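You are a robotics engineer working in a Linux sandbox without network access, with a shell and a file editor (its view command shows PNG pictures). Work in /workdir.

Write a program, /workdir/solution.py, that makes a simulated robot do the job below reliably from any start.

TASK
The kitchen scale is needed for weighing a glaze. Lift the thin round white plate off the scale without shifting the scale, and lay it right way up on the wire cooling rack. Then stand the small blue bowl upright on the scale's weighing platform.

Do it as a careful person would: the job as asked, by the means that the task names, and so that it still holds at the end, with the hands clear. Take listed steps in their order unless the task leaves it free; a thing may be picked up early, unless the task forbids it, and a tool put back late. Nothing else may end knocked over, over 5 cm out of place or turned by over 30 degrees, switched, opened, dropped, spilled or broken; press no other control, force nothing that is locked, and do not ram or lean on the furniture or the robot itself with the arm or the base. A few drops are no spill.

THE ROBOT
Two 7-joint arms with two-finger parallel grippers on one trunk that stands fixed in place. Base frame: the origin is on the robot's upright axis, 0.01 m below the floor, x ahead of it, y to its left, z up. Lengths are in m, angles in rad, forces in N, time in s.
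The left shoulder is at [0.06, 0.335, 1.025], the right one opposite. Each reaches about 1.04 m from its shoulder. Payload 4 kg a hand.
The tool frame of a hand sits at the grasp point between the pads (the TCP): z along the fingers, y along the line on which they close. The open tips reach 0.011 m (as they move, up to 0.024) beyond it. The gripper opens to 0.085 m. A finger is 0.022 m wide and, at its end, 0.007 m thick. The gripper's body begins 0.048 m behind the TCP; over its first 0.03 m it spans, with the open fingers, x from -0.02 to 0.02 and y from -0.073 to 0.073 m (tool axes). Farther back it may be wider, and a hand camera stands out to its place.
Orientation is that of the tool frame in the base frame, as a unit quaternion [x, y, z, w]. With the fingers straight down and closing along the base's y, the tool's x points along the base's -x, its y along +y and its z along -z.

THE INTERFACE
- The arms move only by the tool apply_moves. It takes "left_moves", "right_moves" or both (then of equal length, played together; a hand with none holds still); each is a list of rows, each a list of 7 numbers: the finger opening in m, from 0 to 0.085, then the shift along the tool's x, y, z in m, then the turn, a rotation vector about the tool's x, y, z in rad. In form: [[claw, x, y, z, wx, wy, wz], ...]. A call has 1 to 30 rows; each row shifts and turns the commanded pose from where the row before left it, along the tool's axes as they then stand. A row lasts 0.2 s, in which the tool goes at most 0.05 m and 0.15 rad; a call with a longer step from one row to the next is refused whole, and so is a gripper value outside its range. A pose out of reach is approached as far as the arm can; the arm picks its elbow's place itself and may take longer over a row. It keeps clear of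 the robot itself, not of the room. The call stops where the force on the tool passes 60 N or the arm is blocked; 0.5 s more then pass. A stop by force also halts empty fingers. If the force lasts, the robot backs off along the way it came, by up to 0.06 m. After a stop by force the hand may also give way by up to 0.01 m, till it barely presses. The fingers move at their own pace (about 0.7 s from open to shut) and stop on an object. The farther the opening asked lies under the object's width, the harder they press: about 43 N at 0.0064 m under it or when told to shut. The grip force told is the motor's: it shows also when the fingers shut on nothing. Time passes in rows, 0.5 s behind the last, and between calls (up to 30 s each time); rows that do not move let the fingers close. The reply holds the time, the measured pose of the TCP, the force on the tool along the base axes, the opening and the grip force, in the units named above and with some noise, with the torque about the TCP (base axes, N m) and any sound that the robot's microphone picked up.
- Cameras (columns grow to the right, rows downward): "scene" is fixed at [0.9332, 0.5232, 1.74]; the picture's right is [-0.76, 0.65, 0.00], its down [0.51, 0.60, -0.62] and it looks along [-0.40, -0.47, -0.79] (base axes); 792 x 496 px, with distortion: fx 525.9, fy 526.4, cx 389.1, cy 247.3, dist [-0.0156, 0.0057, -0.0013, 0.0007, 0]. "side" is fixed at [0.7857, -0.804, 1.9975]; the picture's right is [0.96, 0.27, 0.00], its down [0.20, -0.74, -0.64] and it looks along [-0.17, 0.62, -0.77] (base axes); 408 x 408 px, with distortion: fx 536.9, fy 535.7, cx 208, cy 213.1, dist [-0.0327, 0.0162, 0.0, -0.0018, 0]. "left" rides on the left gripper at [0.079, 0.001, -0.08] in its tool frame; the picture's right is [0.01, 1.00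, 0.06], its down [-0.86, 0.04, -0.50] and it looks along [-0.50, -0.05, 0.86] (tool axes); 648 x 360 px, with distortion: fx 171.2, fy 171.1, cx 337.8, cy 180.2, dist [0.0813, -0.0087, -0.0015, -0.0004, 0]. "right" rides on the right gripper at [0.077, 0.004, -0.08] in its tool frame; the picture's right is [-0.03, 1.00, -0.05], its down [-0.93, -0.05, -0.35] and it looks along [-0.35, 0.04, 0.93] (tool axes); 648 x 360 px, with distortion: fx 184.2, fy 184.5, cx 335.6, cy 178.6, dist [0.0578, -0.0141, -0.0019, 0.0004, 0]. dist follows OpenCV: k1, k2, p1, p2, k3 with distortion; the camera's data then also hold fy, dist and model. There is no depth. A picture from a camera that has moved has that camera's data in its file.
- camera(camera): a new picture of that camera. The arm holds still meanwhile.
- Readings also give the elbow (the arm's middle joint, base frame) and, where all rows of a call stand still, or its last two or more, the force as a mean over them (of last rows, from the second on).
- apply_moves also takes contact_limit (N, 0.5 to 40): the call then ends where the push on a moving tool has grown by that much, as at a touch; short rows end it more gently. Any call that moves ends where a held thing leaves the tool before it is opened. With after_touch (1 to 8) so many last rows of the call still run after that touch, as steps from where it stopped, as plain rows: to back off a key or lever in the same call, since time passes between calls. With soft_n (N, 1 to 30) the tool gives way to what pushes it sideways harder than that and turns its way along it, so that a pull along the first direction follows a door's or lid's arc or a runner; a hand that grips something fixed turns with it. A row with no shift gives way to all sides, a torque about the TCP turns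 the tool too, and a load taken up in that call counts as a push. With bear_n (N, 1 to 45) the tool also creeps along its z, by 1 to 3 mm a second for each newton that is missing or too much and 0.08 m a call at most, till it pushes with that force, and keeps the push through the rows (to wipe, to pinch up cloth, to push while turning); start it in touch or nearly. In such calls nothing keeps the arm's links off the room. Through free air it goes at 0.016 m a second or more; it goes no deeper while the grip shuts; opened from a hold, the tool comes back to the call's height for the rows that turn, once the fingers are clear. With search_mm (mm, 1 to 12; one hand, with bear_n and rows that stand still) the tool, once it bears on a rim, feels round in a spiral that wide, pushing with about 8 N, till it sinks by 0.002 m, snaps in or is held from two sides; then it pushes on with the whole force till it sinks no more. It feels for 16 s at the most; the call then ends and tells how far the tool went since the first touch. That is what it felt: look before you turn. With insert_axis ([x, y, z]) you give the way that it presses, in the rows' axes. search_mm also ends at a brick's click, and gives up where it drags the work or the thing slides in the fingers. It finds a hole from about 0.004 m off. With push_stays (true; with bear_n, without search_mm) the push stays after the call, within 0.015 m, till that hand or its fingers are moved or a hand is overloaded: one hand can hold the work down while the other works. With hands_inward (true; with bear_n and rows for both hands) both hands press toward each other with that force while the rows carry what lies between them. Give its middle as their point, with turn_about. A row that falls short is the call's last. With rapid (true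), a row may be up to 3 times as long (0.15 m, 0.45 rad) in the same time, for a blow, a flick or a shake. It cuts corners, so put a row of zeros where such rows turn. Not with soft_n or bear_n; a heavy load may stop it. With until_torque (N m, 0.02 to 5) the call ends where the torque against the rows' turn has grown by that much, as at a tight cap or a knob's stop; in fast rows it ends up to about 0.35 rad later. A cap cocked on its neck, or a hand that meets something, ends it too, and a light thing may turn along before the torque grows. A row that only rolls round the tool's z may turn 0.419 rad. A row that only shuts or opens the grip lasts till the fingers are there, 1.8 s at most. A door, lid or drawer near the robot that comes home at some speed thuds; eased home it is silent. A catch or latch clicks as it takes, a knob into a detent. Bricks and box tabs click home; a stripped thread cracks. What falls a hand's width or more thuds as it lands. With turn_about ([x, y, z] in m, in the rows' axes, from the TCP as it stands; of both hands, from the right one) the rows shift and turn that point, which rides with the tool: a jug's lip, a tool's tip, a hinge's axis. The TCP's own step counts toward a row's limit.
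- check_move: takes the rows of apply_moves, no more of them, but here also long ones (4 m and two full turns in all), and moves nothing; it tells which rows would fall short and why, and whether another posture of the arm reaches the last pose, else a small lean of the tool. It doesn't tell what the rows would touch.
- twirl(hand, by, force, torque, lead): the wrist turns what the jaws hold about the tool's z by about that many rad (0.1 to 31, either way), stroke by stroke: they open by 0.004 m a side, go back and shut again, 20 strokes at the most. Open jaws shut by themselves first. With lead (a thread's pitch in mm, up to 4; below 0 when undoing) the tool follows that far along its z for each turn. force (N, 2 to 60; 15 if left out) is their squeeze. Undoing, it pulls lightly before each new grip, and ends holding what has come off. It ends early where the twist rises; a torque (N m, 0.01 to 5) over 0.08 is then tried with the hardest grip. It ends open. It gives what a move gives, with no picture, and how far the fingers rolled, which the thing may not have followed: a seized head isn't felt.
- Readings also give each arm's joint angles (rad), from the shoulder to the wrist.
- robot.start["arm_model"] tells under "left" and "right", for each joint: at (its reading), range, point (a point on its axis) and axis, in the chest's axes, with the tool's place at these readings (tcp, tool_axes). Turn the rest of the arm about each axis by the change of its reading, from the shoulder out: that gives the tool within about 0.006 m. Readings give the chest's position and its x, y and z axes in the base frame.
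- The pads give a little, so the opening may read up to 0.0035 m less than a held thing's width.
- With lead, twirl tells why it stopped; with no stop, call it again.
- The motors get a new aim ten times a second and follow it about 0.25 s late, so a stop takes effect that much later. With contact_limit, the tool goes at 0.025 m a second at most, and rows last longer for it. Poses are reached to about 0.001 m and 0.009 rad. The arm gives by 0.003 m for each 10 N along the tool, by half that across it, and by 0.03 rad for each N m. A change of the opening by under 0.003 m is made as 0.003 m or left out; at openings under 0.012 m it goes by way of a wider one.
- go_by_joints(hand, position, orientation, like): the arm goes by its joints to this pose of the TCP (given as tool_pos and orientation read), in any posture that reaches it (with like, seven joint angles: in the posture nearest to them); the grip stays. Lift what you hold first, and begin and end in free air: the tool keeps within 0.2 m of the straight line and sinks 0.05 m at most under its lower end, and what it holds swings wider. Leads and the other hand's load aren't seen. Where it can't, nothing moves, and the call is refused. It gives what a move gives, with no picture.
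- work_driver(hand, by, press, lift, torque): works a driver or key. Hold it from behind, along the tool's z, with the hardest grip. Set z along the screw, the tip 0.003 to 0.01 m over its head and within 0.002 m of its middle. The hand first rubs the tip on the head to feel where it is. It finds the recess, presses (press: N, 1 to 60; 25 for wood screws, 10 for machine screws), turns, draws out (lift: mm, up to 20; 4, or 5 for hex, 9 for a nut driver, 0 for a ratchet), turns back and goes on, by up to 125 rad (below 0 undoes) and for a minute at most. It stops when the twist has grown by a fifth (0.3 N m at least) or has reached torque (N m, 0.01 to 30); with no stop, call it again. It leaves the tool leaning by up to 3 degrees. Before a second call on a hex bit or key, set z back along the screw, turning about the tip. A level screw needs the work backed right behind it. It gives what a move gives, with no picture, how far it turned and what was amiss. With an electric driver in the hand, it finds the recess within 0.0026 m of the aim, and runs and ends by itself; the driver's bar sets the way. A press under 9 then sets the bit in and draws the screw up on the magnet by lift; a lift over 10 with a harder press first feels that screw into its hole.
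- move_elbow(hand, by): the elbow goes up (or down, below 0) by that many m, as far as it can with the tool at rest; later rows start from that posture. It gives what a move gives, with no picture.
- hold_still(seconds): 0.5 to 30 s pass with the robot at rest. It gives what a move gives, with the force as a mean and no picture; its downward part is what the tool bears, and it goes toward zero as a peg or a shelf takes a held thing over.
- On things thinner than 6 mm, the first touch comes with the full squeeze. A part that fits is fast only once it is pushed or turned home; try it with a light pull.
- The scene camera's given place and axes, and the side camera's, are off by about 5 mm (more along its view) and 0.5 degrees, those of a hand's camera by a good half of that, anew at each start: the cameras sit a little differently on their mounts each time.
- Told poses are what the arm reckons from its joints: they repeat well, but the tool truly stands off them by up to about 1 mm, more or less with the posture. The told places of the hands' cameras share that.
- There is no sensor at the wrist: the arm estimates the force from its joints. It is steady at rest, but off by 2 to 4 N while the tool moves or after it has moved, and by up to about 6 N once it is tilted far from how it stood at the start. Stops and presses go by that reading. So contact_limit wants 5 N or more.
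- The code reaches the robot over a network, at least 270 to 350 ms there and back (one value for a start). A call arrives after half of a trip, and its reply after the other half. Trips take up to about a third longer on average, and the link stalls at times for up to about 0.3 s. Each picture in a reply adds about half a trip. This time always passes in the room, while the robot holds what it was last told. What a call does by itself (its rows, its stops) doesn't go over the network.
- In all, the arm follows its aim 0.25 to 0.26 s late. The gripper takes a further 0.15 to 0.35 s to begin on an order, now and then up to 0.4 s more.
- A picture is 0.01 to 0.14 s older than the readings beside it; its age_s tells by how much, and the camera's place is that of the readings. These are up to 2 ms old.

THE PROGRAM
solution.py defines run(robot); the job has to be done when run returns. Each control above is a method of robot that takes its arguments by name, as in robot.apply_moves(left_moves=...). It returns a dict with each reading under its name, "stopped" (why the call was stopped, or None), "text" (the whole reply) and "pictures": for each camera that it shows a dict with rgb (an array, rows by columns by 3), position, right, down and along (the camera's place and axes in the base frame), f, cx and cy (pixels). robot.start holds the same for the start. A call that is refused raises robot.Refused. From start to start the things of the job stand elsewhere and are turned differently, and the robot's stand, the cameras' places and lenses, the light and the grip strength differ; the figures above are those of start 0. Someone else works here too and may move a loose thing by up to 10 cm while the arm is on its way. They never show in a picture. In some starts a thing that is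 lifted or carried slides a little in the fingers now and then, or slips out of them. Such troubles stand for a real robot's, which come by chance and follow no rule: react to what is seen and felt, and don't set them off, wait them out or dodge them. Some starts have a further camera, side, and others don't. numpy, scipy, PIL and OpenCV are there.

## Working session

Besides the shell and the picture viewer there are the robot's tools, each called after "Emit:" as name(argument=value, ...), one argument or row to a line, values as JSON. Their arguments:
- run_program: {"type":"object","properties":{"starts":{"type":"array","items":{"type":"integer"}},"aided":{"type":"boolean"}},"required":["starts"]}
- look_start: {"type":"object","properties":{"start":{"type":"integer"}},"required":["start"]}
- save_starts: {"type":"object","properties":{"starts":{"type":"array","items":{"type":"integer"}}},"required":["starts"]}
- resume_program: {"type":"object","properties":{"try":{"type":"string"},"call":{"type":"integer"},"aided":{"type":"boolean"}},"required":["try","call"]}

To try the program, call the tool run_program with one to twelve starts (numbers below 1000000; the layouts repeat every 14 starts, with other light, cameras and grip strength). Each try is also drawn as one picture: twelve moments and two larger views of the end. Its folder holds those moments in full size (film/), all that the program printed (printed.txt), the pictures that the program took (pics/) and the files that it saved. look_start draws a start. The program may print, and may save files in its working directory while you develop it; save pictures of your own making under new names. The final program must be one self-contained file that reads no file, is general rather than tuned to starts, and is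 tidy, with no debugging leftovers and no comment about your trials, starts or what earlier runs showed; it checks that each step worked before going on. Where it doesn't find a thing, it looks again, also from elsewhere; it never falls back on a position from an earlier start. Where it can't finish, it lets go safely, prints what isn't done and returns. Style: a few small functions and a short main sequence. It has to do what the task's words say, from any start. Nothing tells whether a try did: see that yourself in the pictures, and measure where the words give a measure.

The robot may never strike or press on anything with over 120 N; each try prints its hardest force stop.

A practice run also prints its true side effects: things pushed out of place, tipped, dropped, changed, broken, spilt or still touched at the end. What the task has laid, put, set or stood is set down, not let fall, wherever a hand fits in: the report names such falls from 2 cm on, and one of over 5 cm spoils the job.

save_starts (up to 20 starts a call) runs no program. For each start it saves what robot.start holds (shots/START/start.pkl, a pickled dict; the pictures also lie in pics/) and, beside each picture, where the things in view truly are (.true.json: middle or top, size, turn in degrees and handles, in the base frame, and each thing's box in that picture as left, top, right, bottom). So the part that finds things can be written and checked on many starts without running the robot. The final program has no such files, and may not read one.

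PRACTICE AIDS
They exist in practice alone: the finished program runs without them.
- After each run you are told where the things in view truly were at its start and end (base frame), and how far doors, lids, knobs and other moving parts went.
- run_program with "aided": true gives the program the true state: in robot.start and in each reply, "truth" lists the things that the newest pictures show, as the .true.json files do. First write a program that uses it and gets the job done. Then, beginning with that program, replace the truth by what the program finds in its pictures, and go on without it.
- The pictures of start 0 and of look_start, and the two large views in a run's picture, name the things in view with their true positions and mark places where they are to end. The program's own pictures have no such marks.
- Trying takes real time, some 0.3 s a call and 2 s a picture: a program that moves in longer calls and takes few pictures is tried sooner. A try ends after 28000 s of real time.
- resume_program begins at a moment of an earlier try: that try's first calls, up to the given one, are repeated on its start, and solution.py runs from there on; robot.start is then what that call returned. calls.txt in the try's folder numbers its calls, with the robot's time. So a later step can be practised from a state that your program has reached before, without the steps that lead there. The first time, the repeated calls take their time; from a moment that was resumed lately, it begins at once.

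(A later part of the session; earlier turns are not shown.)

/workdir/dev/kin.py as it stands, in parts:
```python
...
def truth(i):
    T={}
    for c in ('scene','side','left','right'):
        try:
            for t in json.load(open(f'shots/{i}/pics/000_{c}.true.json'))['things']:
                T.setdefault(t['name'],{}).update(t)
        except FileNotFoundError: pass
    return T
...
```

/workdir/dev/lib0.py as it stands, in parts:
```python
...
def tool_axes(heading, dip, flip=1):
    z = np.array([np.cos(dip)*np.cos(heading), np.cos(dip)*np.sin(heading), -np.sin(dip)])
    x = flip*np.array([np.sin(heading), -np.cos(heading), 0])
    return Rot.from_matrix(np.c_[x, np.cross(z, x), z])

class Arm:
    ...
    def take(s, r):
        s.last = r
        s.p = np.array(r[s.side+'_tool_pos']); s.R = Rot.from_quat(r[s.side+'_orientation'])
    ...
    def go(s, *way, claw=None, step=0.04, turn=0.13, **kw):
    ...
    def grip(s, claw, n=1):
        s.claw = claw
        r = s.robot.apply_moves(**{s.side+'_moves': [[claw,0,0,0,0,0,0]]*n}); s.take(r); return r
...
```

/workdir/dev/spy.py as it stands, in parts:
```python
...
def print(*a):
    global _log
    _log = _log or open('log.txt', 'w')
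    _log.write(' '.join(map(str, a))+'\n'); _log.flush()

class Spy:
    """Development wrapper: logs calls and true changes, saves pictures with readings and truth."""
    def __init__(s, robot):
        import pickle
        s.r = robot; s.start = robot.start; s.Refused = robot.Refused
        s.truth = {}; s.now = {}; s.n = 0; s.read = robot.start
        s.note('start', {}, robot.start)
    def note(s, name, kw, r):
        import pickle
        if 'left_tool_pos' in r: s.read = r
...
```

```bash
cd /workdir; sed -E 's/ q=\[[^]]*\]//; s/true side //' runs/006_start9/log.txt | cut -c1-130; grep -m3 " r t" runs/006_start9/log.txt
```

```text
#1 l t=3.4 p=[0.5003, 0.3306, 1.2] F=[-1.4, 0.3, 0.9] w=0.0853 
===== 26 0.016
#3 r t=14.7 p=[0.5228, -0.1004, 1.0615] F=[1.8, -0.9, 1.4] w=0.0853 
#4 r t=16.5 p=[0.5229, -0.1004, 1.062] F=[1.3, -0.7, 1.3] w=0.0216 
#6 r t=18.8 p=[0.5155, -0.0991, 0.9557] F=[0.5, 0.0, 0.2] w=0.0216 
#8 r t=22.2 p=[0.5507, -0.107, 0.9502] F=[0.2, 0.2, 0.5] w=0.0216 
#9 r t=23.8 p=[0.5503, -0.1069, 0.949] F=[0.4, 0.1, -0.8] w=0.0132 
#10 r t=24.9 p=[0.5481, -0.1059, 0.9454] F=[2.0, -1.0, 1.3] w=0.0127 
#11 r t=26.5 p=[0.5478, -0.1058, 0.9448] F=[1.1, -1.2, 1.1] w=0.0043 
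#12 r t=28.8 p=[0.5473, -0.106, 0.9848] F=[0.9, -0.3, -3.6] w=0.0051 
      plate [0.65, -0.132, 0.968, 166.0, 3] [0.952, 0.983]
#13 r t=32.5 p=[0.5484, -0.1057, 0.9855] F=[1.0, -1.5, -2.9] w=0.0059 
      plate [0.65, -0.13, 0.946, 167.0, 16] [0.909, 0.984]
HELD [0.0009 0.0104 0.1113] 16 0.0059 20.9
#16 r t=45.0 p=[0.5474, -0.1054, 0.9464] F=[0.3, -1.6, 6.9] w=0.0035 
      plate [0.655, -0.132, 0.933, 166.0, 1] [0.921, 0.945]
#17 r t=47.9 p=[0.5489, -0.1059, 0.9472] F=[0.8, -0.9, -0.2] w=0.014 
      plate [0.655, -0.132, 0.932, 166.0, 0] [0.922, 0.942]
#18 r t=50.2 p=[0.5054, -0.0951, 0.9683] F=[1.9, -0.7, -0.4] w=0.014 
===== 26 0.02
#20 r t=52.4 p=[0.5252, -0.0999, 0.9546] F=[0.7, -0.1, 0.3] w=0.0219 
#22 r t=55.8 p=[0.5596, -0.1079, 0.9483] F=[0.9, -1.2, 0.4] w=0.0219 
#23 r t=57.4 p=[0.559, -0.1077, 0.9469] F=[0.1, -0.4, -0.8] w=0.0132 
#24 r t=58.4 p=[0.5566, -0.1071, 0.9439] F=[1.9, -0.3, 2.6] w=0.0124 
#25 r t=60.1 p=[0.5566, -0.107, 0.9429] F=[1.6, 0.1, 2.5] w=0.0049 
#26 r t=62.4 p=[0.5568, -0.1071, 0.9825] F=[1.6, -0.3, -4.0] w=0.0051 
      plate [0.655, -0.132, 0.965, 166.0, 5] [0.947, 0.983]
#27 r t=66.0 p=[0.5565, -0.1066, 0.9824] F=[0.8, 0.6, -3.3] w=0.0057 
      plate [0.654, -0.13, 0.964, 167.0, 6] [0.943, 0.984]
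HELD [-0.0003  0.0267  0.0986] 6 0.0057 20.8
#30 r t=78.5 p=[0.5559, -0.1068, 0.9424] F=[0.9, 0.8, 3.4] w=0.0049 
      plate [0.654, -0.131, 0.932, 167.0, 0] [0.922, 0.942]
#31 r t=81.6 p=[0.557, -0.1074, 0.9448] F=[2.6, 0.1, 0.0] w=0.014 
#32 r t=83.9 p=[0.514, -0.0961, 0.9673] F=[2.8, -0.4, 1.0] w=0.014 
===== 26 0.024
#34 r t=86.0 p=[0.5278, -0.0998, 0.9524] F=[1.1, 0.4, 1.6] w=0.0219 
#36 r t=89.4 p=[0.5538, -0.106, 0.9464] F=[1.1, 0.2, 0.6] w=0.0219 stopped in row 10 (right hand): TOUCH
      plate [0.656, -0.131, 0.932, 167.0, 0] [0.922, 0.942]
      true kitchen scale [0.656, -0.115, 0.913, 166.0, 0] [0.904, 0.922]
   SHORT [-0.00785997  0.00197705 -0.00036875]
#37 r t=91.0 p=[0.5526, -0.1066, 0.9452] F=[1.5, -0.5, 0.5] w=0.0127 
#38 r t=92.1 p=[0.5505, -0.1049, 0.9412] F=[2.3, -0.8, 0.7] w=0.0127 
#39 r t=93.8 p=[0.5521, -0.1062, 0.9432] F=[4.2, -0.3, 2.8] w=0.0043 
      plate [0.655, -0.131, 0.934, 167.0, 2] [0.92, 0.948]
#40 r t=96.0 p=[0.5506, -0.1056, 0.9806] F=[0.9, 0.1, -4.2] w=0.0051 
      plate [0.653, -0.131, 0.964, 167.0, 3] [0.947, 0.98]
#41 r t=99.7 p=[0.5524, -0.1051, 0.9835] F=[1.5, -1.2, -2.5] w=0.0051 
      plate [0.655, -0.13, 0.966, 167.0, 4] [0.949, 0.982]
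HELD [0.0007 0.0291 0.1022] 4 0.0051 20.7
#44 r t=112.3 p=[0.5522, -0.1065, 0.9445] F=[3.3, -0.2, 3.2] w=0.0043 
      plate [0.655, -0.131, 0.933, 167.0, 0] [0.922, 0.943]
#45 r t=115.4 p=[0.5542, -0.107, 0.9459] F=[1.8, -0.2, 0.5] w=0.014 
#46 r t=117.7 p=[0.5105, -0.0962, 0.9678] F=[2.8, -0.2, 0.5] w=0.014 
===== 24 0.028
#48 r t=119.8 p=[0.5323, -0.1011, 0.9507] F=[2.0, -1.2, 1.3] w=0.0219 
#50 r t=123.1 p=[0.5546, -0.1058, 0.946] F=[2.1, 0.5, 1.0] w=0.0219 stopped in row 9 (right hand): TOUCH
      plate [0.658, -0.131, 0.932, 167.0, 0] [0.922, 0.942]
      true kitchen scale [0.659, -0.115, 0.913, 166.0, 0] [0.904, 0.922]
   SHORT [-0.01130582  0.00298633  0.00069486]
#51 r t=124.7 p=[0.5544, -0.1058, 0.9448] F=[1.3, -0.6, 0.9] w=0.0127 
#52 r t=125.7 p=[0.5525, -0.1045, 0.9408] F=[2.3, -0.9, 0.8] w=0.0132 
#53 r t=127.4 p=[0.5531, -0.1049, 0.9422] F=[4.0, 0.2, 3.4] w=0.0043 
      plate [0.657, -0.131, 0.935, 167.0, 3] [0.919, 0.952]
#54 r t=129.7 p=[0.5527, -0.1052, 0.9797] F=[2.1, -0.2, -4.3] w=0.0059 
      plate [0.655, -0.13, 0.954, 168.0, 8] [0.93, 0.979]
#55 r t=133.3 p=[0.5524, -0.1046, 0.9818] F=[0.5, -1.4, -3.2] w=0.0065 
      plate [0.655, -0.13, 0.955, 168.0, 9] [0.93, 0.981]
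HELD [0.0003 0.0187 0.1071] 9 0.0065 21.9
#58 r t=145.8 p=[0.5535, -0.1043, 0.9436] F=[-0.3, -0.5, 4.1] w=0.0041 
      plate [0.658, -0.13, 0.934, 167.0, 2] [0.921, 0.947]
#59 r t=147.5 p=[0.5558, -0.1053, 0.9448] F=[1.7, -0.5, -0.3] w=0.014 
      plate [0.658, -0.13, 0.932, 167.0, 0] [0.922, 0.942]
#60 r t=149.8 p=[0.5112, -0.0939, 0.9645] F=[3.3, -0.8, -0.8] w=0.014 
===== 23 0.032
#62 r t=151.9 p=[0.5382, -0.1006, 0.9501] F=[0.9, 0.2, 0.7] w=0.0219 
#64 r t=155.0 p=[0.5563, -0.1038, 0.9441] F=[1.0, 0.0, -0.1] w=0.0219 stopped in row 8 (right hand): TOUCH
   SHORT [-0.01605355  0.00484594  0.00021617]
#65 r t=156.6 p=[0.5555, -0.1044, 0.9429] F=[1.3, -0.4, 0.2] w=0.0127 
#66 r t=157.7 p=[0.5544, -0.1039, 0.94] F=[3.2, 0.5, 3.4] w=0.0132 
#67 r t=159.5 p=[0.5542, -0.1042, 0.9398] F=[2.7, 0.7, 4.7] w=0.0043 
      plate [0.657, -0.129, 0.937, 168.0, 6] [0.916, 0.959]
#68 r t=161.9 p=[0.554, -0.1037, 0.9782] F=[2.0, -0.3, -3.7] w=0.0051 
      plate [0.657, -0.129, 0.966, 168.0, 1] [0.955, 0.977]
#69 r t=165.7 p=[0.5543, -0.1038, 0.9789] F=[2.1, -0.6, -2.0] w=0.0065 
      plate [0.659, -0.119, 0.944, 175.0, 14] [0.907, 0.981]
HELD [0.0105 0.0085 0.1106] 14 0.0065 21.9
#72 r t=178.2 p=[0.5542, -0.1032, 0.9415] F=[-1.1, -0.3, 5.4] w=0.0035 
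      plate [0.663, -0.121, 0.937, 174.0, 6] [0.915, 0.96]
#73 r t=179.9 p=[0.5556, -0.1043, 0.9417] F=[0.4, 1.1, 0.5] w=0.014 
      plate [0.665, -0.12, 0.932, 175.0, 0] [0.922, 0.942]
#74 r t=182.2 p=[0.5118, -0.0927, 0.9616] F=[1.9, -1.5, -0.1] w=0.014 
#3 r t=14.7 p=[0.5228, -0.1004, 1.0615] F=[1.8, -0.9, 1.4] w=0.0853 q=[0.3, 0.5, -1.0, 2.0, 1.6, 1.5, -0.7] 
#4 r t=16.5 p=[0.5229, -0.1004, 1.062] F=[1.3, -0.7, 1.3] w=0.0216 q=[0.3, 0.5, -1.0, 2.0, 1.6, 1.5, -0.7] 
#6 r t=18.8 p=[0.5155, -0.0991, 0.9557] F=[0.5, 0.0, 0.2] w=0.0216 q=[0.4, 0.8, -0.9, 2.1, 1.8, 1.6, -1.0] 
```

```bash
cd /workdir; cat > dev/exp2.py <<'EOF'

UP=np.array([0,0,1.])
def wrap(a): return (a+np.pi)%(2*np.pi)-np.pi
def rim(robot,name):
    robot.camera(camera='right'); t=robot.now[name]; c=np.array(t['centre']); c[2]+=t['size'][2]/2; return c
def run(robot):
    robot=Spy(robot)
    L, R = Arm(robot,'left'), Arm(robot,'right')
    def held():
        t=robot.now['side plate']; print('HELD',R.R.inv().apply(np.array(t['centre'])-R.p).round(4),t['tilt'],R.last['right_grip_width'],R.last['right_gripper_force'])
    L.go(([0.5,0.33,1.2],tool_axes(0,np.radians(75),1)))
    h=wrap(np.radians(robot.truth['kitchen scale']['yaw']+180))
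    u=np.array([np.cos(h),np.sin(h),0]); v=np.cross(UP,u)
    Q=tool_axes(h,np.radians(29),-1)
    c=rim(robot,'side plate')
    R.take(robot.go_by_joints(hand='right',position=list(c-0.13*u+0.12*UP),orientation=list(Q.as_quat()),like=[0.3,0.8,-0.9,1.9,2.0,1.3,-0.7]))
    z=-v; x=UP; O=Rot.from_matrix(np.c_[x,np.cross(z,x),z])
    L.go((c-0.1*u+0.15*v+[0,0,0.2],O),(c-0.1*u+0.15*v+[0,0,0.1],O))
    tcp=c-0.1*u-0.001*UP+Q.apply([0,0,0.015-0.0235])
    R.go((tcp-0.035*u+0.01*UP,Q),claw=0.024); rim(robot,'side plate')
    R.go((tcp,Q),step=0.004)
    R.grip(0,2)
    R.go((tcp+0.004*UP,None),(tcp+0.004*UP-0.022*u,None),(tcp-0.022*u,None),step=0.003)
    R.grip(0.018,2)
    for n,depth in enumerate([0.024,0.028,0.032,0.036]):
        print('=====',depth)
        c=rim(robot,'side plate')
        tcp=c-0.1*u-0.001*UP+Q.apply([0,0.001,depth-0.0235])
        R.go((tcp,Q),step=0.003)
        r=R.grip(0,2)
        p=R.p.copy()
        R.go((p+0.05*UP,None),step=0.006); held()
        R.go((p+0.05*UP-0.1*v,None),(p+0.05*UP,None),step=0.03); held()
        R.go((p+0.19*UP,None),step=0.02); robot.camera(camera='left'); held()
        R.go((p+0.05*UP,None),step=0.02)
        R.go((p,None),step=0.004)
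        R.grip(0.018,2)
EOF
cat dev/lib0.py dev/spy.py dev/exp2.py > solution.py
```

```text
(no output)
```

Emit:
run_program(
  starts=[9],
  aided=true,
)

```text
start 9: the program ran to its end; ended at 111 s after 50 calls; force stops 0; side effects: the hand isn't clear of side plate; picture: runs/007_start9/film.png
truly, at the start (base frame, m): side plate middle [0.649, -0.132, 0.932], turned 166.0 degrees; cooling rack top [0.585, -0.357, 0.922], turned 173.0 degrees; small bowl middle [0.679, 0.297, 0.941], turned -115.0 degrees; kitchen scale pan top [0.649, -0.132, 0.922], turned 166.0 degrees; kitchen scale tare button middle [0.622, -0.017, 0.923], slid to -0.0 (shut 0.0, open 0.002); kitchen scale middle [0.654, -0.114, 0.913], turned 166.0 degrees; cooling rack middle [0.585, -0.357, 0.913], turned 173.0 degrees
truly, at the end (base frame, m): side plate middle [0.632, -0.124, 0.932], turned 170.0 degrees; cooling rack top [0.585, -0.357, 0.922], turned 173.0 degrees; small bowl middle [0.679, 0.297, 0.941], turned -115.0 degrees; kitchen scale pan top [0.649, -0.132, 0.922], turned 166.0 degrees; kitchen scale middle [0.654, -0.114, 0.913], turned 166.0 degrees; kitchen scale tare button middle [0.622, -0.017, 0.923], slid to -0.0 (shut 0.0, open 0.002); cooling rack middle [0.585, -0.357, 0.913], turned 173.0 degrees; whisk middle [0.793, 0.16, 0.931], turned -119.0 degrees; measuring jug middle [0.885, 0.042, 0.977], turned -60.0 degrees
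truly, parts that move: kitchen scale tare button slides from 0 (shut) to 2 (open) mm: -0 at the start, -0 to -0 on the way, -0 at the end
```

```bash
cd /workdir; sed -E 's/ q=\[[^]]*\]//; s/true side //' runs/007_start9/log.txt | cut -c1-130; python3 -c "
import cv2,numpy as np,glob
f=sorted(glob.glob('runs/007_start9/pics/*_left.png'))[1:]
a=[cv2.imread(n) for n in f]
a=[cv2.resize(x[40:160,170:420],None,fx=3,fy=3,interpolation=cv2.INTER_CUBIC) for x in a]
cv2.imwrite('dbg/a.png',np.vstack([np.hstack(a[:2]),np.hstack(a[2:])]))"
```

```text
#1 l t=3.4 p=[0.5003, 0.3306, 1.2] F=[-1.4, 0.3, 0.9] w=0.0853 
#3 r t=14.5 p=[0.5228, -0.1006, 1.0618] F=[1.5, 0.0, -0.1] w=0.0853 
#4 l t=18.6 p=[0.5882, 0.0369, 1.0423] F=[1.5, 3.2, 3.7] w=0.0853 
#5 r t=20.5 p=[0.5109, -0.098, 0.9552] F=[1.6, -0.2, 0.1] w=0.0235 
#7 r t=24.1 p=[0.5446, -0.106, 0.9452] F=[0.3, 0.7, 0.4] w=0.0235 
#8 r t=25.9 p=[0.5453, -0.1058, 0.9468] F=[2.1, -0.3, 2.7] w=0.0041 
#9 r t=29.0 p=[0.5228, -0.1006, 0.9469] F=[1.9, -0.5, 6.5] w=0.0041 
      plate [0.627, -0.127, 0.933, 165.0, 0] [0.922, 0.943]
#10 r t=31.1 p=[0.5228, -0.1005, 0.9469] F=[1.5, -0.1, 1.4] w=0.0181 
===== 0.024
#12 r t=33.4 p=[0.5311, -0.1034, 0.9383] F=[0.6, -0.7, -0.1] w=0.0181 
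#13 r t=35.0 p=[0.5323, -0.1037, 0.942] F=[3.4, 0.0, 4.6] w=0.0059 
#14 r t=37.8 p=[0.531, -0.1033, 0.9888] F=[1.5, -0.5, -3.3] w=0.0051 
      plate [0.624, -0.126, 0.968, 165.0, 8] [0.943, 0.992]
HELD [-0.0001  0.0283  0.0938] 8 0.0051 20.1
#15 r t=40.5 p=[0.532, -0.1032, 0.9913] F=[0.8, -0.9, -2.8] w=0.0057 
      plate [0.625, -0.126, 0.968, 165.0, 9] [0.941, 0.995]
HELD [-0.0007  0.0269  0.0948] 9 0.0057 20.7
#16 r t=42.9 p=[0.5329, -0.1045, 1.1321] F=[1.2, 0.1, -3.4] w=0.0057 
      plate [0.625, -0.127, 1.109, 165.0, 9] [1.082, 1.136]
HELD [-0.0006  0.0257  0.0944] 9 0.0057 20.4
#18 r t=45.9 p=[0.5323, -0.1029, 0.9919] F=[2.1, -0.2, -3.2] w=0.0057 
      plate [0.625, -0.125, 0.968, 165.0, 10] [0.941, 0.996]
#19 r t=49.4 p=[0.5319, -0.1048, 0.943] F=[0.7, 0.4, 1.0] w=0.0057 
      plate [0.627, -0.127, 0.933, 165.0, 1] [0.922, 0.944]
#20 r t=51.1 p=[0.5323, -0.1046, 0.9423] F=[1.1, 0.5, 0.8] w=0.0181 
      plate [0.627, -0.127, 0.932, 165.0, 0] [0.922, 0.942]
===== 0.028
#22 r t=52.9 p=[0.5343, -0.1045, 0.9398] F=[0.6, 0.1, 0.5] w=0.0181 
#23 r t=54.6 p=[0.5345, -0.104, 0.941] F=[2.2, -1.7, 2.9] w=0.0065 
#24 r t=57.2 p=[0.5348, -0.1044, 0.992] F=[1.7, -0.2, -1.1] w=0.0081 
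      plate [0.626, -0.127, 0.957, 165.0, 17] [0.919, 0.996]
HELD [-0.0001  0.0148  0.0992] 17 0.0081 5.0
#25 r t=59.7 p=[0.5334, -0.104, 0.9883] F=[1.5, -0.7, -3.2] w=0.0057 
      plate [0.629, -0.128, 0.965, 165.0, 8] [0.941, 0.99]
HELD [-0.0002  0.0276  0.0974] 8 0.0057 21.0
#26 r t=62.2 p=[0.534, -0.1039, 1.1316] F=[1.0, 0.0, -3.6] w=0.0057 
      plate [0.629, -0.128, 1.108, 165.0, 9] [1.083, 1.133]
HELD [-0.0004  0.0275  0.098 ] 9 0.0057 21.0
#28 r t=65.4 p=[0.5351, -0.1033, 0.9905] F=[1.4, 0.5, -1.8] w=0.0057 
      plate [0.63, -0.127, 0.967, 165.0, 9] [0.941, 0.992]
#29 r t=68.9 p=[0.5337, -0.1044, 0.9433] F=[0.5, -0.5, 2.2] w=0.0051 
      plate [0.631, -0.129, 0.932, 165.0, 0] [0.922, 0.943]
#30 r t=70.5 p=[0.5345, -0.1051, 0.9425] F=[1.5, -0.2, 1.3] w=0.0181 
===== 0.032
#32 r t=72.5 p=[0.542, -0.107, 0.9378] F=[0.0, -0.8, 0.0] w=0.0181 
#33 r t=74.2 p=[0.5424, -0.1068, 0.9391] F=[2.9, -1.3, 3.1] w=0.0065 
#34 r t=76.9 p=[0.5423, -0.1068, 0.9877] F=[1.0, 0.0, -2.4] w=0.0051 
      plate [0.63, -0.129, 0.97, 165.0, 8] [0.945, 0.994]
HELD [-0.0006  0.0286  0.0876] 8 0.0051 20.9
#35 r t=79.5 p=[0.5426, -0.1065, 0.9889] F=[1.7, -0.9, -3.8] w=0.0057 
      plate [0.631, -0.125, 0.969, 168.0, 9] [0.941, 0.997]
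HELD [0.003  0.0264 0.0886] 9 0.0057 21.2
#36 r t=82.0 p=[0.5422, -0.1071, 1.1297] F=[2.4, -0.1, -4.0] w=0.0057 
      plate [0.631, -0.125, 1.109, 168.0, 9] [1.081, 1.138]
HELD [0.0038 0.0257 0.0892] 9 0.0057 20.6
#38 r t=85.1 p=[0.5413, -0.1072, 0.9883] F=[1.7, -0.5, -2.0] w=0.0057 
      plate [0.63, -0.126, 0.968, 168.0, 9] [0.94, 0.996]
#39 r t=88.6 p=[0.5424, -0.1057, 0.9407] F=[-0.8, -0.3, 3.7] w=0.0065 
      plate [0.633, -0.125, 0.933, 168.0, 1] [0.921, 0.945]
#40 r t=91.1 p=[0.5425, -0.1061, 0.9412] F=[1.2, -1.1, -0.3] w=0.0181 
      plate [0.633, -0.125, 0.932, 168.0, 0] [0.922, 0.942]
===== 0.036
#42 r t=93.1 p=[0.5469, -0.1041, 0.9337] F=[1.1, -0.4, 0.5] w=0.0181 
#43 r t=94.8 p=[0.5486, -0.1042, 0.9369] F=[1.6, -1.2, 3.1] w=0.0073 
#44 r t=97.5 p=[0.5475, -0.1041, 0.9836] F=[1.9, -0.5, -3.3] w=0.0049 
      plate [0.629, -0.125, 0.965, 168.0, 11] [0.935, 0.994]
HELD [-0.0005  0.0283  0.0814] 11 0.0049 20.1
#45 r t=99.9 p=[0.5489, -0.1047, 0.9868] F=[0.9, -1.8, -3.7] w=0.0051 
      plate [0.631, -0.123, 0.966, 170.0, 12] [0.934, 0.998]
HELD [0.0022 0.0261 0.0826] 12 0.0051 20.1
#46 r t=102.4 p=[0.5483, -0.1038, 1.1269] F=[1.7, -0.4, -3.6] w=0.0051 
      plate [0.631, -0.122, 1.106, 170.0, 12] [1.074, 1.138]
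HELD [0.0023 0.0264 0.0831] 12 0.0051 20.6
#48 r t=105.6 p=[0.5493, -0.1041, 0.9867] F=[0.6, 0.1, -2.3] w=0.0051 
      plate [0.632, -0.122, 0.966, 170.0, 12] [0.934, 0.998]
#49 r t=109.0 p=[0.5473, -0.1043, 0.9386] F=[-0.2, 1.9, 2.3] w=0.0067 
      plate [0.632, -0.123, 0.933, 170.0, 1] [0.921, 0.945]
#50 r t=111.3 p=[0.5474, -0.1046, 0.9384] F=[1.9, 0.4, 0.4] w=0.0181 
      plate [0.632, -0.124, 0.932, 170.0, 0] [0.922, 0.942]
```

View /workdir/dbg/a.png

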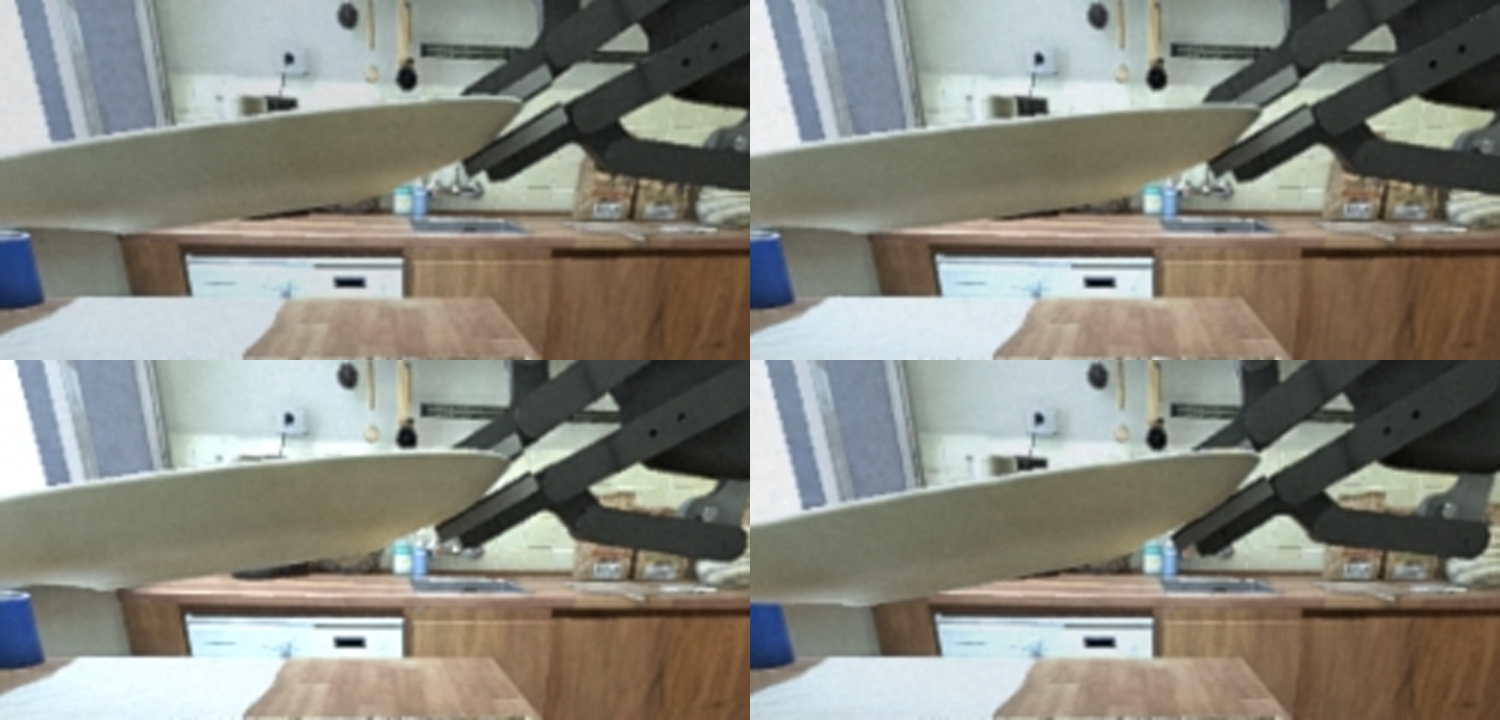

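```bash
cd /workdir; cat > dev/exp3.py <<'EOF'

UP=np.array([0,0,1.])
def wrap(a): return (a+np.pi)%(2*np.pi)-np.pi
def rim(robot,name):
    robot.camera(camera='right'); t=robot.now[name]; c=np.array(t['centre']); c[2]+=t['size'][2]/2; return c
def run(robot):
    robot=Spy(robot)
    L, R = Arm(robot,'left'), Arm(robot,'right')
    def held():
        t=robot.now['side plate']; print('HELD',R.R.inv().apply(np.array(t['centre'])-R.p).round(4),t['tilt'],R.last['right_grip_width'],R.last['right_gripper_force'])
    T=lambda h,d: tool_axes(h,np.radians(d),-1)
    def tip(corner,Q,w): return corner-Q.apply([0,-w/2-0.007,0.0235])
    L.go(([0.5,0.33,1.2],tool_axes(0,np.radians(75),1)))
    h=wrap(np.radians(robot.truth['side plate']['yaw']+180))
    u=np.array([np.cos(h),np.sin(h),0]); v=np.cross(UP,u)
    Q=T(h,29)
    c=rim(robot,'side plate'); steep=45 if c[1]<-0.1 else 35
    R.take(robot.go_by_joints(hand='right',position=list(c-0.13*u+0.12*UP),orientation=list(Q.as_quat()),like=[0.3,0.8,-0.9,1.9,2.0,1.3,-0.7]))
    tcp=c-0.1*u+0.001*UP+Q.apply([0,0,0.015-0.0235])
    R.go((tcp-0.035*u+0.01*UP,Q),claw=0.024); rim(robot,'side plate')
    R.go((tcp,Q),step=0.004)
    R.grip(0,2)
    R.go((tcp+0.004*UP,None),(tcp+0.004*UP-0.022*u,None),(tcp-0.022*u,None),step=0.003)
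    R.grip(0.018,2)
    c=rim(robot,'side plate')
    tcp=c-0.1*u+0.001*UP+Q.apply([0,0.001,0.028-0.0235])
    R.go((tcp,Q),step=0.003)
    r=R.grip(0,2)
    R.go((R.p+0.028*UP,T(h,25)),step=0.005); held()
    k=np.array(robot.truth['cooling rack']['centre'])+0.009*UP
    h=np.radians(-30); u=np.array([np.cos(h),np.sin(h),0])
    R.go((k-0.093*u+0.046*UP,T(h,25)),step=0.015,turn=0.04); held()
    R.go((k-0.093*u+0.04*UP,T(h,33)),turn=0.03)
    R.go((k-0.093*u+0.005*UP,None),step=0.002,contact_limit=9)
    print('touch', R.p[2]-k[2])
    R.go((R.p+0.008*UP,None),step=0.003)
    R.grip(0.02,2)
    corner=R.p+R.R.apply([0,-0.017,0.0235]); print('corner',corner-k, 'steep',steep)
    R.go((tip(corner-0.006*u,T(h,steep),0.02),T(h,steep)),turn=0.04)
    R.go((R.p-0.02*u,None),step=0.004)
    R.go((R.p-0.03*u,None),step=0.004)
    print('==== flat regrasp')
    c=rim(robot,'side plate')
    corner=c-(0.1-0.012)*u+(-0.02+0.001)*UP
    R.go((tip(corner-0.03*u,T(h,33),0.02),T(h,33)),(tip(corner,T(h,33),0.02),None),step=0.004)
    R.go((R.p+R.R.apply([0,-0.003,0]),None),claw=0.013,step=0.0007)
    R.grip(0,2)
    R.go((R.p+0.025*UP,T(h,27)),step=0.004); held()
    p=R.p.copy()
    R.go((p+[0,0.05,0],None),(p,None),step=0.008); held()
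EOF
cat dev/lib0.py dev/spy.py dev/exp3.py > solution.py
```

```text
(no output)
```

Emit:
run_program(
  starts=[9,5],
  aided=true,
)

```text
start 9: the program ran to its end; ended at 66 s after 27 calls; force stops 0; side effects: side plate is still touched; picture: runs/008_start9/film.png
truly, at the start (base frame, m): side plate middle [0.649, -0.132, 0.932], turned 166.0 degrees; cooling rack top [0.585, -0.357, 0.922], turned 173.0 degrees; small bowl middle [0.679, 0.297, 0.941], turned -115.0 degrees; kitchen scale pan top [0.649, -0.132, 0.922], turned 166.0 degrees; kitchen scale tare button middle [0.622, -0.017, 0.923], slid to -0.0 (shut 0.0, open 0.002); kitchen scale middle [0.654, -0.114, 0.913], turned 166.0 degrees; cooling rack middle [0.585, -0.357, 0.913], turned 173.0 degrees
truly, at the end (base frame, m): side plate middle [0.588, -0.358, 0.952], turned 151.0 degrees; cooling rack top [0.585, -0.357, 0.922], turned 173.0 degrees; small bowl middle [0.679, 0.297, 0.941], turned -115.0 degrees; kitchen scale pan top [0.649, -0.132, 0.922], turned 166.0 degrees; cooling rack middle [0.585, -0.357, 0.913], turned 173.0 degrees; kitchen scale middle [0.654, -0.114, 0.913], turned 166.0 degrees; kitchen scale tare button middle [0.622, -0.017, 0.923], slid to -0.0 (shut 0.0, open 0.002); whisk middle [0.793, 0.16, 0.931], turned -119.0 degrees; bench dough scraper middle [0.843, 0.389, 0.907], turned -105.0 degrees
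truly, parts that move: kitchen scale tare button slides from 0 (shut) to 2 (open) mm: -0 at the start, -0 to -0 on the way, -0 at the end

start 5: the program ran to its end; ended at 64 s after 27 calls; force stops 0; side effects: side plate is still touched; picture: runs/008_start5/film.png
truly, at the start (base frame, m): side plate middle [0.649, -0.013, 0.933], turned -177.0 degrees; cooling rack top [0.635, -0.333, 0.923], turned -15.0 degrees; small bowl middle [0.511, 0.435, 0.941], turned -129.0 degrees; kitchen scale pan top [0.649, -0.013, 0.923], turned -177.0 degrees; kitchen scale tare button middle [0.588, 0.088, 0.924], slid to -0.0 (shut 0.0, open 0.002); kitchen scale middle [0.648, 0.005, 0.914], turned -177.0 degrees; cooling rack middle [0.635, -0.333, 0.914], turned -15.0 degrees
truly, at the end (base frame, m): side plate middle [0.639, -0.334, 0.957], turned 151.0 degrees; cooling rack top [0.635, -0.333, 0.923], turned -15.0 degrees; small bowl middle [0.511, 0.435, 0.941], turned -129.0 degrees; kitchen scale pan top [0.649, -0.013, 0.923], turned -177.0 degrees; cooling rack middle [0.635, -0.333, 0.914], turned -15.0 degrees; kitchen scale middle [0.648, 0.005, 0.914], turned -177.0 degrees; kitchen scale tare button middle [0.588, 0.088, 0.924], slid to -0.0 (shut 0.0, open 0.002); whisk middle [0.748, 0.268, 0.931], turned -143.0 degrees; linen cloth middle [0.9, -0.522, 0.906], its own corners [[1.062, -0.339, 0.906], [0.759, -0.332, 0.906], [0.745, -0.695, 0.906], [1.049, -0.702, 0.907]], 100% lying open
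truly, parts that move: kitchen scale tare button slides from 0 (shut) to 2 (open) mm: -0 at the start, -0 to -0 on the way, -0 at the end
```

```bash
cd /workdir; for s in 9 5; do sed -E 's/ q=\[[^]]*\]//; s/true side //' runs/008_start$s/log.txt | cut -c1-130 | tail -n +9; echo; done
```

```text
#11 r t=28.9 p=[0.5359, -0.1045, 0.9412] F=[0.2, -0.5, 1.4] w=0.0181 
#12 r t=30.6 p=[0.5358, -0.1044, 0.9414] F=[0.6, -0.1, 1.1] w=0.0059 
#13 r t=32.6 p=[0.5355, -0.1048, 0.9695] F=[1.1, -0.7, -3.7] w=0.0051 
      plate [0.628, -0.127, 0.955, 166.0, 5] [0.937, 0.973]
HELD [0.001  0.0278 0.0921] 5 0.0051 20.3
#14 r t=36.5 p=[0.5037, -0.3106, 0.9671] F=[1.6, 1.1, -3.6] w=0.0057 
      plate [0.587, -0.358, 0.952, 150.0, 5] [0.932, 0.973]
HELD [0.0008 0.0265 0.0933] 5 0.0057 20.9
#15 r t=38.4 p=[0.5054, -0.3096, 0.964] F=[0.7, 0.2, -0.3] w=0.0049 
      plate [0.587, -0.356, 0.941, 150.0, 10] [0.914, 0.968]
#16 r t=41.9 p=[0.5033, -0.3103, 0.9454] F=[0.9, -0.2, 1.1] w=0.0065 stopped in row 13 (right hand): TOUCH
      plate [0.586, -0.357, 0.934, 150.0, 1] [0.921, 0.947]
   SHORT [-0.00115964  0.0002      0.0184    ]
touch 0.023399999999999976
#17 r t=43.3 p=[0.5044, -0.3104, 0.9537] F=[2.3, -0.5, -1.1] w=0.0057 
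      plate [0.587, -0.357, 0.937, 150.0, 5] [0.917, 0.956]
#18 r t=45.0 p=[0.5046, -0.3104, 0.9522] F=[1.4, 1.0, -0.5] w=0.0205 
      plate [0.586, -0.357, 0.933, 150.0, 1] [0.921, 0.945]
corner [-0.0714597   0.04132348  0.00311718] steep 45
#19 r t=47.1 p=[0.5037, -0.3102, 0.9535] F=[-0.3, 1.0, -0.7] w=0.02 
      plate [0.587, -0.357, 0.933, 150.0, 0] [0.922, 0.943]
#20 r t=48.9 p=[0.4861, -0.3001, 0.9545] F=[2.0, -0.2, 0.8] w=0.02 
#21 r t=51.4 p=[0.4609, -0.2846, 0.9548] F=[1.4, -0.5, -0.6] w=0.02 
==== flat regrasp
#23 r t=55.4 p=[0.5011, -0.3075, 0.9502] F=[-0.8, 1.3, 3.7] w=0.0197 
#24 r t=57.7 p=[0.4999, -0.3072, 0.9474] F=[1.9, 0.2, 0.8] w=0.0124 
#25 r t=59.4 p=[0.4998, -0.3072, 0.9473] F=[1.2, 0.9, 0.9] w=0.0049 
      plate [0.588, -0.358, 0.933, 151.0, 1] [0.922, 0.944]
#26 r t=61.7 p=[0.4998, -0.3077, 0.9715] F=[1.3, 0.1, -4.3] w=0.0051 
      plate [0.588, -0.359, 0.952, 150.0, 5] [0.932, 0.972]
HELD [-0.      0.03    0.0995] 5 0.0051 19.6
#27 r t=65.3 p=[0.4996, -0.3069, 0.9715] F=[0.8, 1.8, -3.0] w=0.0051 
HELD [0.0002 0.0293 0.0997] 5 0.0051 21.3

      plate [0.628, -0.013, 0.933, -177.0, 0] [0.923, 0.943]
#11 r t=27.8 p=[0.5316, -0.0189, 0.9431] F=[0.3, 1.9, 0.3] w=0.0181 
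#12 r t=29.4 p=[0.5312, -0.0187, 0.9432] F=[-0.8, 1.8, 0.7] w=0.0057 
      plate [0.628, -0.013, 0.933, -177.0, 1] [0.922, 0.944]
#13 r t=31.4 p=[0.5314, -0.0187, 0.9711] F=[-0.2, 0.2, -3.6] w=0.0051 
      plate [0.628, -0.013, 0.958, -177.0, 3] [0.941, 0.974]
HELD [0.0003 0.0303 0.0928] 3 0.0051 24.2
#14 r t=35.8 p=[0.5555, -0.2862, 0.9692] F=[0.6, 1.0, -2.6] w=0.0051 
      plate [0.64, -0.335, 0.958, 150.0, 2] [0.943, 0.972]
HELD [-0.0002  0.0303  0.0934] 2 0.0051 24.4
#15 r t=37.6 p=[0.5548, -0.2863, 0.9646] F=[0.9, 0.2, 0.6] w=0.0049 
      plate [0.637, -0.334, 0.941, 150.0, 9] [0.914, 0.967]
#16 r t=41.3 p=[0.5537, -0.2854, 0.9447] F=[0.0, 1.5, 0.9] w=0.0059 stopped in row 14 (right hand): TOUCH
      plate [0.638, -0.334, 0.933, 150.0, 1] [0.922, 0.945]
   SHORT [-0.00075964  0.0011      0.0167    ]
touch 0.02169999999999994
#17 r t=42.6 p=[0.5542, -0.2866, 0.9526] F=[1.9, 1.2, 0.1] w=0.0057 
      plate [0.638, -0.335, 0.936, 151.0, 4] [0.919, 0.954]
#18 r t=44.3 p=[0.5542, -0.2865, 0.9525] F=[0.2, 0.9, 0.3] w=0.02 
      plate [0.638, -0.334, 0.933, 151.0, 0] [0.922, 0.944]
corner [-0.07188474  0.04141864  0.00237164] steep 35
#19 r t=45.3 p=[0.5501, -0.2831, 0.953] F=[0.8, -0.1, -0.5] w=0.02 
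#20 r t=47.1 p=[0.5329, -0.2734, 0.9526] F=[2.2, -1.0, 0.6] w=0.02 
#21 r t=49.5 p=[0.5065, -0.2586, 0.9534] F=[2.0, 0.8, 0.7] w=0.02 
==== flat regrasp
#23 r t=53.6 p=[0.5515, -0.2846, 0.9505] F=[-0.1, 3.1, -0.5] w=0.02 
#24 r t=55.8 p=[0.5504, -0.2839, 0.9479] F=[1.3, 0.8, 1.8] w=0.0127 
#25 r t=57.6 p=[0.5502, -0.2839, 0.9477] F=[0.8, 0.5, 2.1] w=0.0049 
      plate [0.638, -0.335, 0.933, 151.0, 1] [0.922, 0.945]
#26 r t=59.9 p=[0.5496, -0.2834, 0.9728] F=[-0.9, 1.0, -1.0] w=0.0049 
      plate [0.639, -0.334, 0.957, 151.0, 3] [0.942, 0.973]
HELD [0.0001 0.0328 0.0986] 3 0.0049 24.0
#27 r t=63.5 p=[0.5497, -0.2836, 0.9728] F=[-0.3, 2.5, -2.7] w=0.0049 
HELD [0.0004 0.033  0.0982] 3 0.0049 23.8
```

```bash
cd /workdir; cat > dev/p1_vision.py <<'EOF'
"""Move the white plate from the kitchen scale to the cooling rack, then stand the blue bowl on the scale."""
from dataclasses import dataclass, replace

import cv2
import numpy as np
from scipy.optimize import least_squares
from scipy.spatial.transform import Rotation as Rot

UP = np.array([0.0, 0.0, 1.0])
SIDES = {"left": 1, "right": -1}

CELL = 0.003
GRID = np.stack(np.meshgrid(np.arange(0.25, 1.12, CELL), np.arange(-0.8, 0.8, CELL), indexing="ij"), -1)


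def at_height(xy, z):
    return np.concatenate([xy, np.full(np.shape(xy)[:-1] + (1,), z)], -1)


def robot_spheres(readings):
    """Centres and radii of spheres that cover both arms and hands."""
    for side, sign in SIDES.items():
        tcp, turn = np.array(readings[side + "_tool_pos"]), Rot.from_quat(readings[side + "_orientation"])
        half, elbow = readings[side + "_grip_width"] / 2, readings[side + "_elbow"]
        wrist, palm = tcp + turn.apply([[0, 0, -0.31], [0, 0, -0.09]])
        links = [([0.06, 0.335 * sign, 1.025], elbow, 0.06), (elbow, wrist, 0.055), (wrist, palm, 0.046)]
        for s in (1, -1):
            knuckle, joint, tip = tcp + turn.apply([[0, s * 0.055, -0.075], [0, s * (half + 0.015), -0.035], [0, s * (half + 0.004), 0.012]])
            links += [(knuckle, joint, 0.02), (palm, joint, 0.022), (joint, tip, 0.014)]
        for a, b, radius in links:
            for centre in np.linspace(a, b, 10):
                yield centre, radius


class View:
    """One picture, with its camera and the part of it that the robot does not hide."""

    def __init__(self, name, picture, readings):
        self.name, self.position = name, np.array(picture["position"])
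        self.axes = np.array([picture["right"], picture["down"], picture["along"]])
        self.focal = np.array([picture["f"], picture.get("fy", picture["f"])])
        self.middle = np.array([picture["cx"], picture["cy"]])
        self.dist = np.array(picture.get("dist", np.zeros(5)), float)
        self.error = 0.002 if name in SIDES else 0.008
        self.image = np.log(picture["rgb"].astype(np.float32) + 12)
        self.soft = cv2.GaussianBlur(self.image, (0, 0), 0.8)
        self.free = self.unhidden(readings)

    def unhidden(self, readings):
        rows, cols = self.image.shape[:2]
        pixels = np.stack(np.meshgrid(np.arange(2.0, cols, 4), np.arange(2.0, rows, 4)), -1)
        flat = cv2.undistortPoints(((pixels - self.middle) / self.focal).reshape(-1, 1, 2), np.eye(3), self.dist)
        rays = at_height(flat.reshape(pixels.shape), 1.0) @ self.axes
        rays /= np.linalg.norm(rays, axis=-1, keepdims=True)
        free = np.ones(rays.shape[:2], np.float32)
        for centre, radius in robot_spheres(readings):
            way = centre - self.position
            free[rays @ way > np.sqrt(max(way @ way - radius ** 2, 0))] = 0
        return cv2.resize(free, (cols, rows))

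    def project(self, points):
        local = (points - self.position) @ self.axes.T
        depth = np.maximum(local[..., 2], 0.4 * np.hypot(local[..., 0], local[..., 1]) + 1e-9)
        x, y = local[..., 0] / depth, local[..., 1] / depth
        k1, k2, p1, p2, k3 = self.dist
        r2 = x * x + y * y
        gain = 1 + r2 * (k1 + r2 * (k2 + r2 * k3))
        bent = np.stack([x * gain + 2 * p1 * x * y + p2 * (r2 + 2 * x * x),
                         y * gain + 2 * p2 * x * y + p1 * (r2 + 2 * y * y)], -1)
        return np.where((depth > local[..., 2])[..., None], -1e3, bent * self.focal + self.middle)


def sample(image, pixels):
    return cv2.remap(image, pixels.astype(np.float32), None, cv2.INTER_LINEAR)
EOF
cat > dev/data.py <<'EOF'
import pickle, glob, cv2, numpy as np, json
def load(path):
    r=pickle.load(open(path,'rb'))
    for p in r['pictures'].values(): p['rgb']=cv2.imdecode(p.pop('png'),1)
    r['T']={}
    for t in r['truth'] or []: r['T'].setdefault(t['name'],{}).update(t)
    return r
def shot(i):
    s=pickle.load(open(f'shots/{i}/start.pkl','rb')); T={}
    for c in s['pictures']:
        for t in json.load(open(f'shots/{i}/pics/000_{c}.true.json'))['things']: T.setdefault(t['name'],{}).update(t)
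    return {'read':s,'pictures':s['pictures'],'T':T}
EOF
cat > dev/t1.py <<'EOF'
import sys; sys.path.insert(0,'dev')
from p1_vision import *; from data import *
rows=[]
for i,n,cam in ((2,0,'scene'),(5,0,'scene'),(13,0,'scene'),(2,2,'right'),(2,26,'left')):
    r=load(f'runs/005_start{i}/rec_{n:03d}.pkl'); v=View(cam,r['pictures'][cam],r['read'])
    z=shot(i)['T']['cooling rack']['top'][2]
    px=v.project(at_height(GRID,z)); seen=sample(v.free,px)>0.99
    m=sample(v.soft,px); rgb=np.clip(np.exp(m)-12,0,255)*np.where(seen,1,0.4)[...,None]
    g=v.image[...,2]*0.5+v.image[...,1]*0.5
    fine=np.abs(cv2.GaussianBlur(g,(0,0),0.6)-cv2.GaussianBlur(g,(0,0),1.6))
    w=sample(cv2.GaussianBlur(fine,(0,0),1.0),px); 
    w=cv2.medianBlur(w,5); base=np.median(w[seen]); print(base,np.percentile(w[seen],[25,75,90,97]))
    w=np.clip(np.log(w/base+1e-6)/np.log(6),0,1)*seen
    c=m[...,2]-m[...,0]
    rows.append(np.hstack([rgb[...,::-1],np.repeat(255*w[...,None],3,2),np.repeat(np.clip(160+130*c,0,255)[...,None],3,2)]))
cv2.imwrite('dbg/a.png',np.vstack(rows))
EOF
python3 dev/t1.py
```

```text
0.018939806 [0.01343907 0.03440667 0.07441419 0.12079678]
0.015252602 [0.00914411 0.03785118 0.0796704  0.13226031]
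0.014139648 [0.00914451 0.02658447 0.06781171 0.10721072]
0.016699139 [0.00867357 0.07344979 0.1500506  0.17589897]
0.0152442325 [0.01236546 0.0226357  0.04453673 0.08531802][ WARN:0@1.028] global loadsave.cpp:1063 imwrite_ Unsupported depth image for selected encoder is fallbacked to CV_8U.
```

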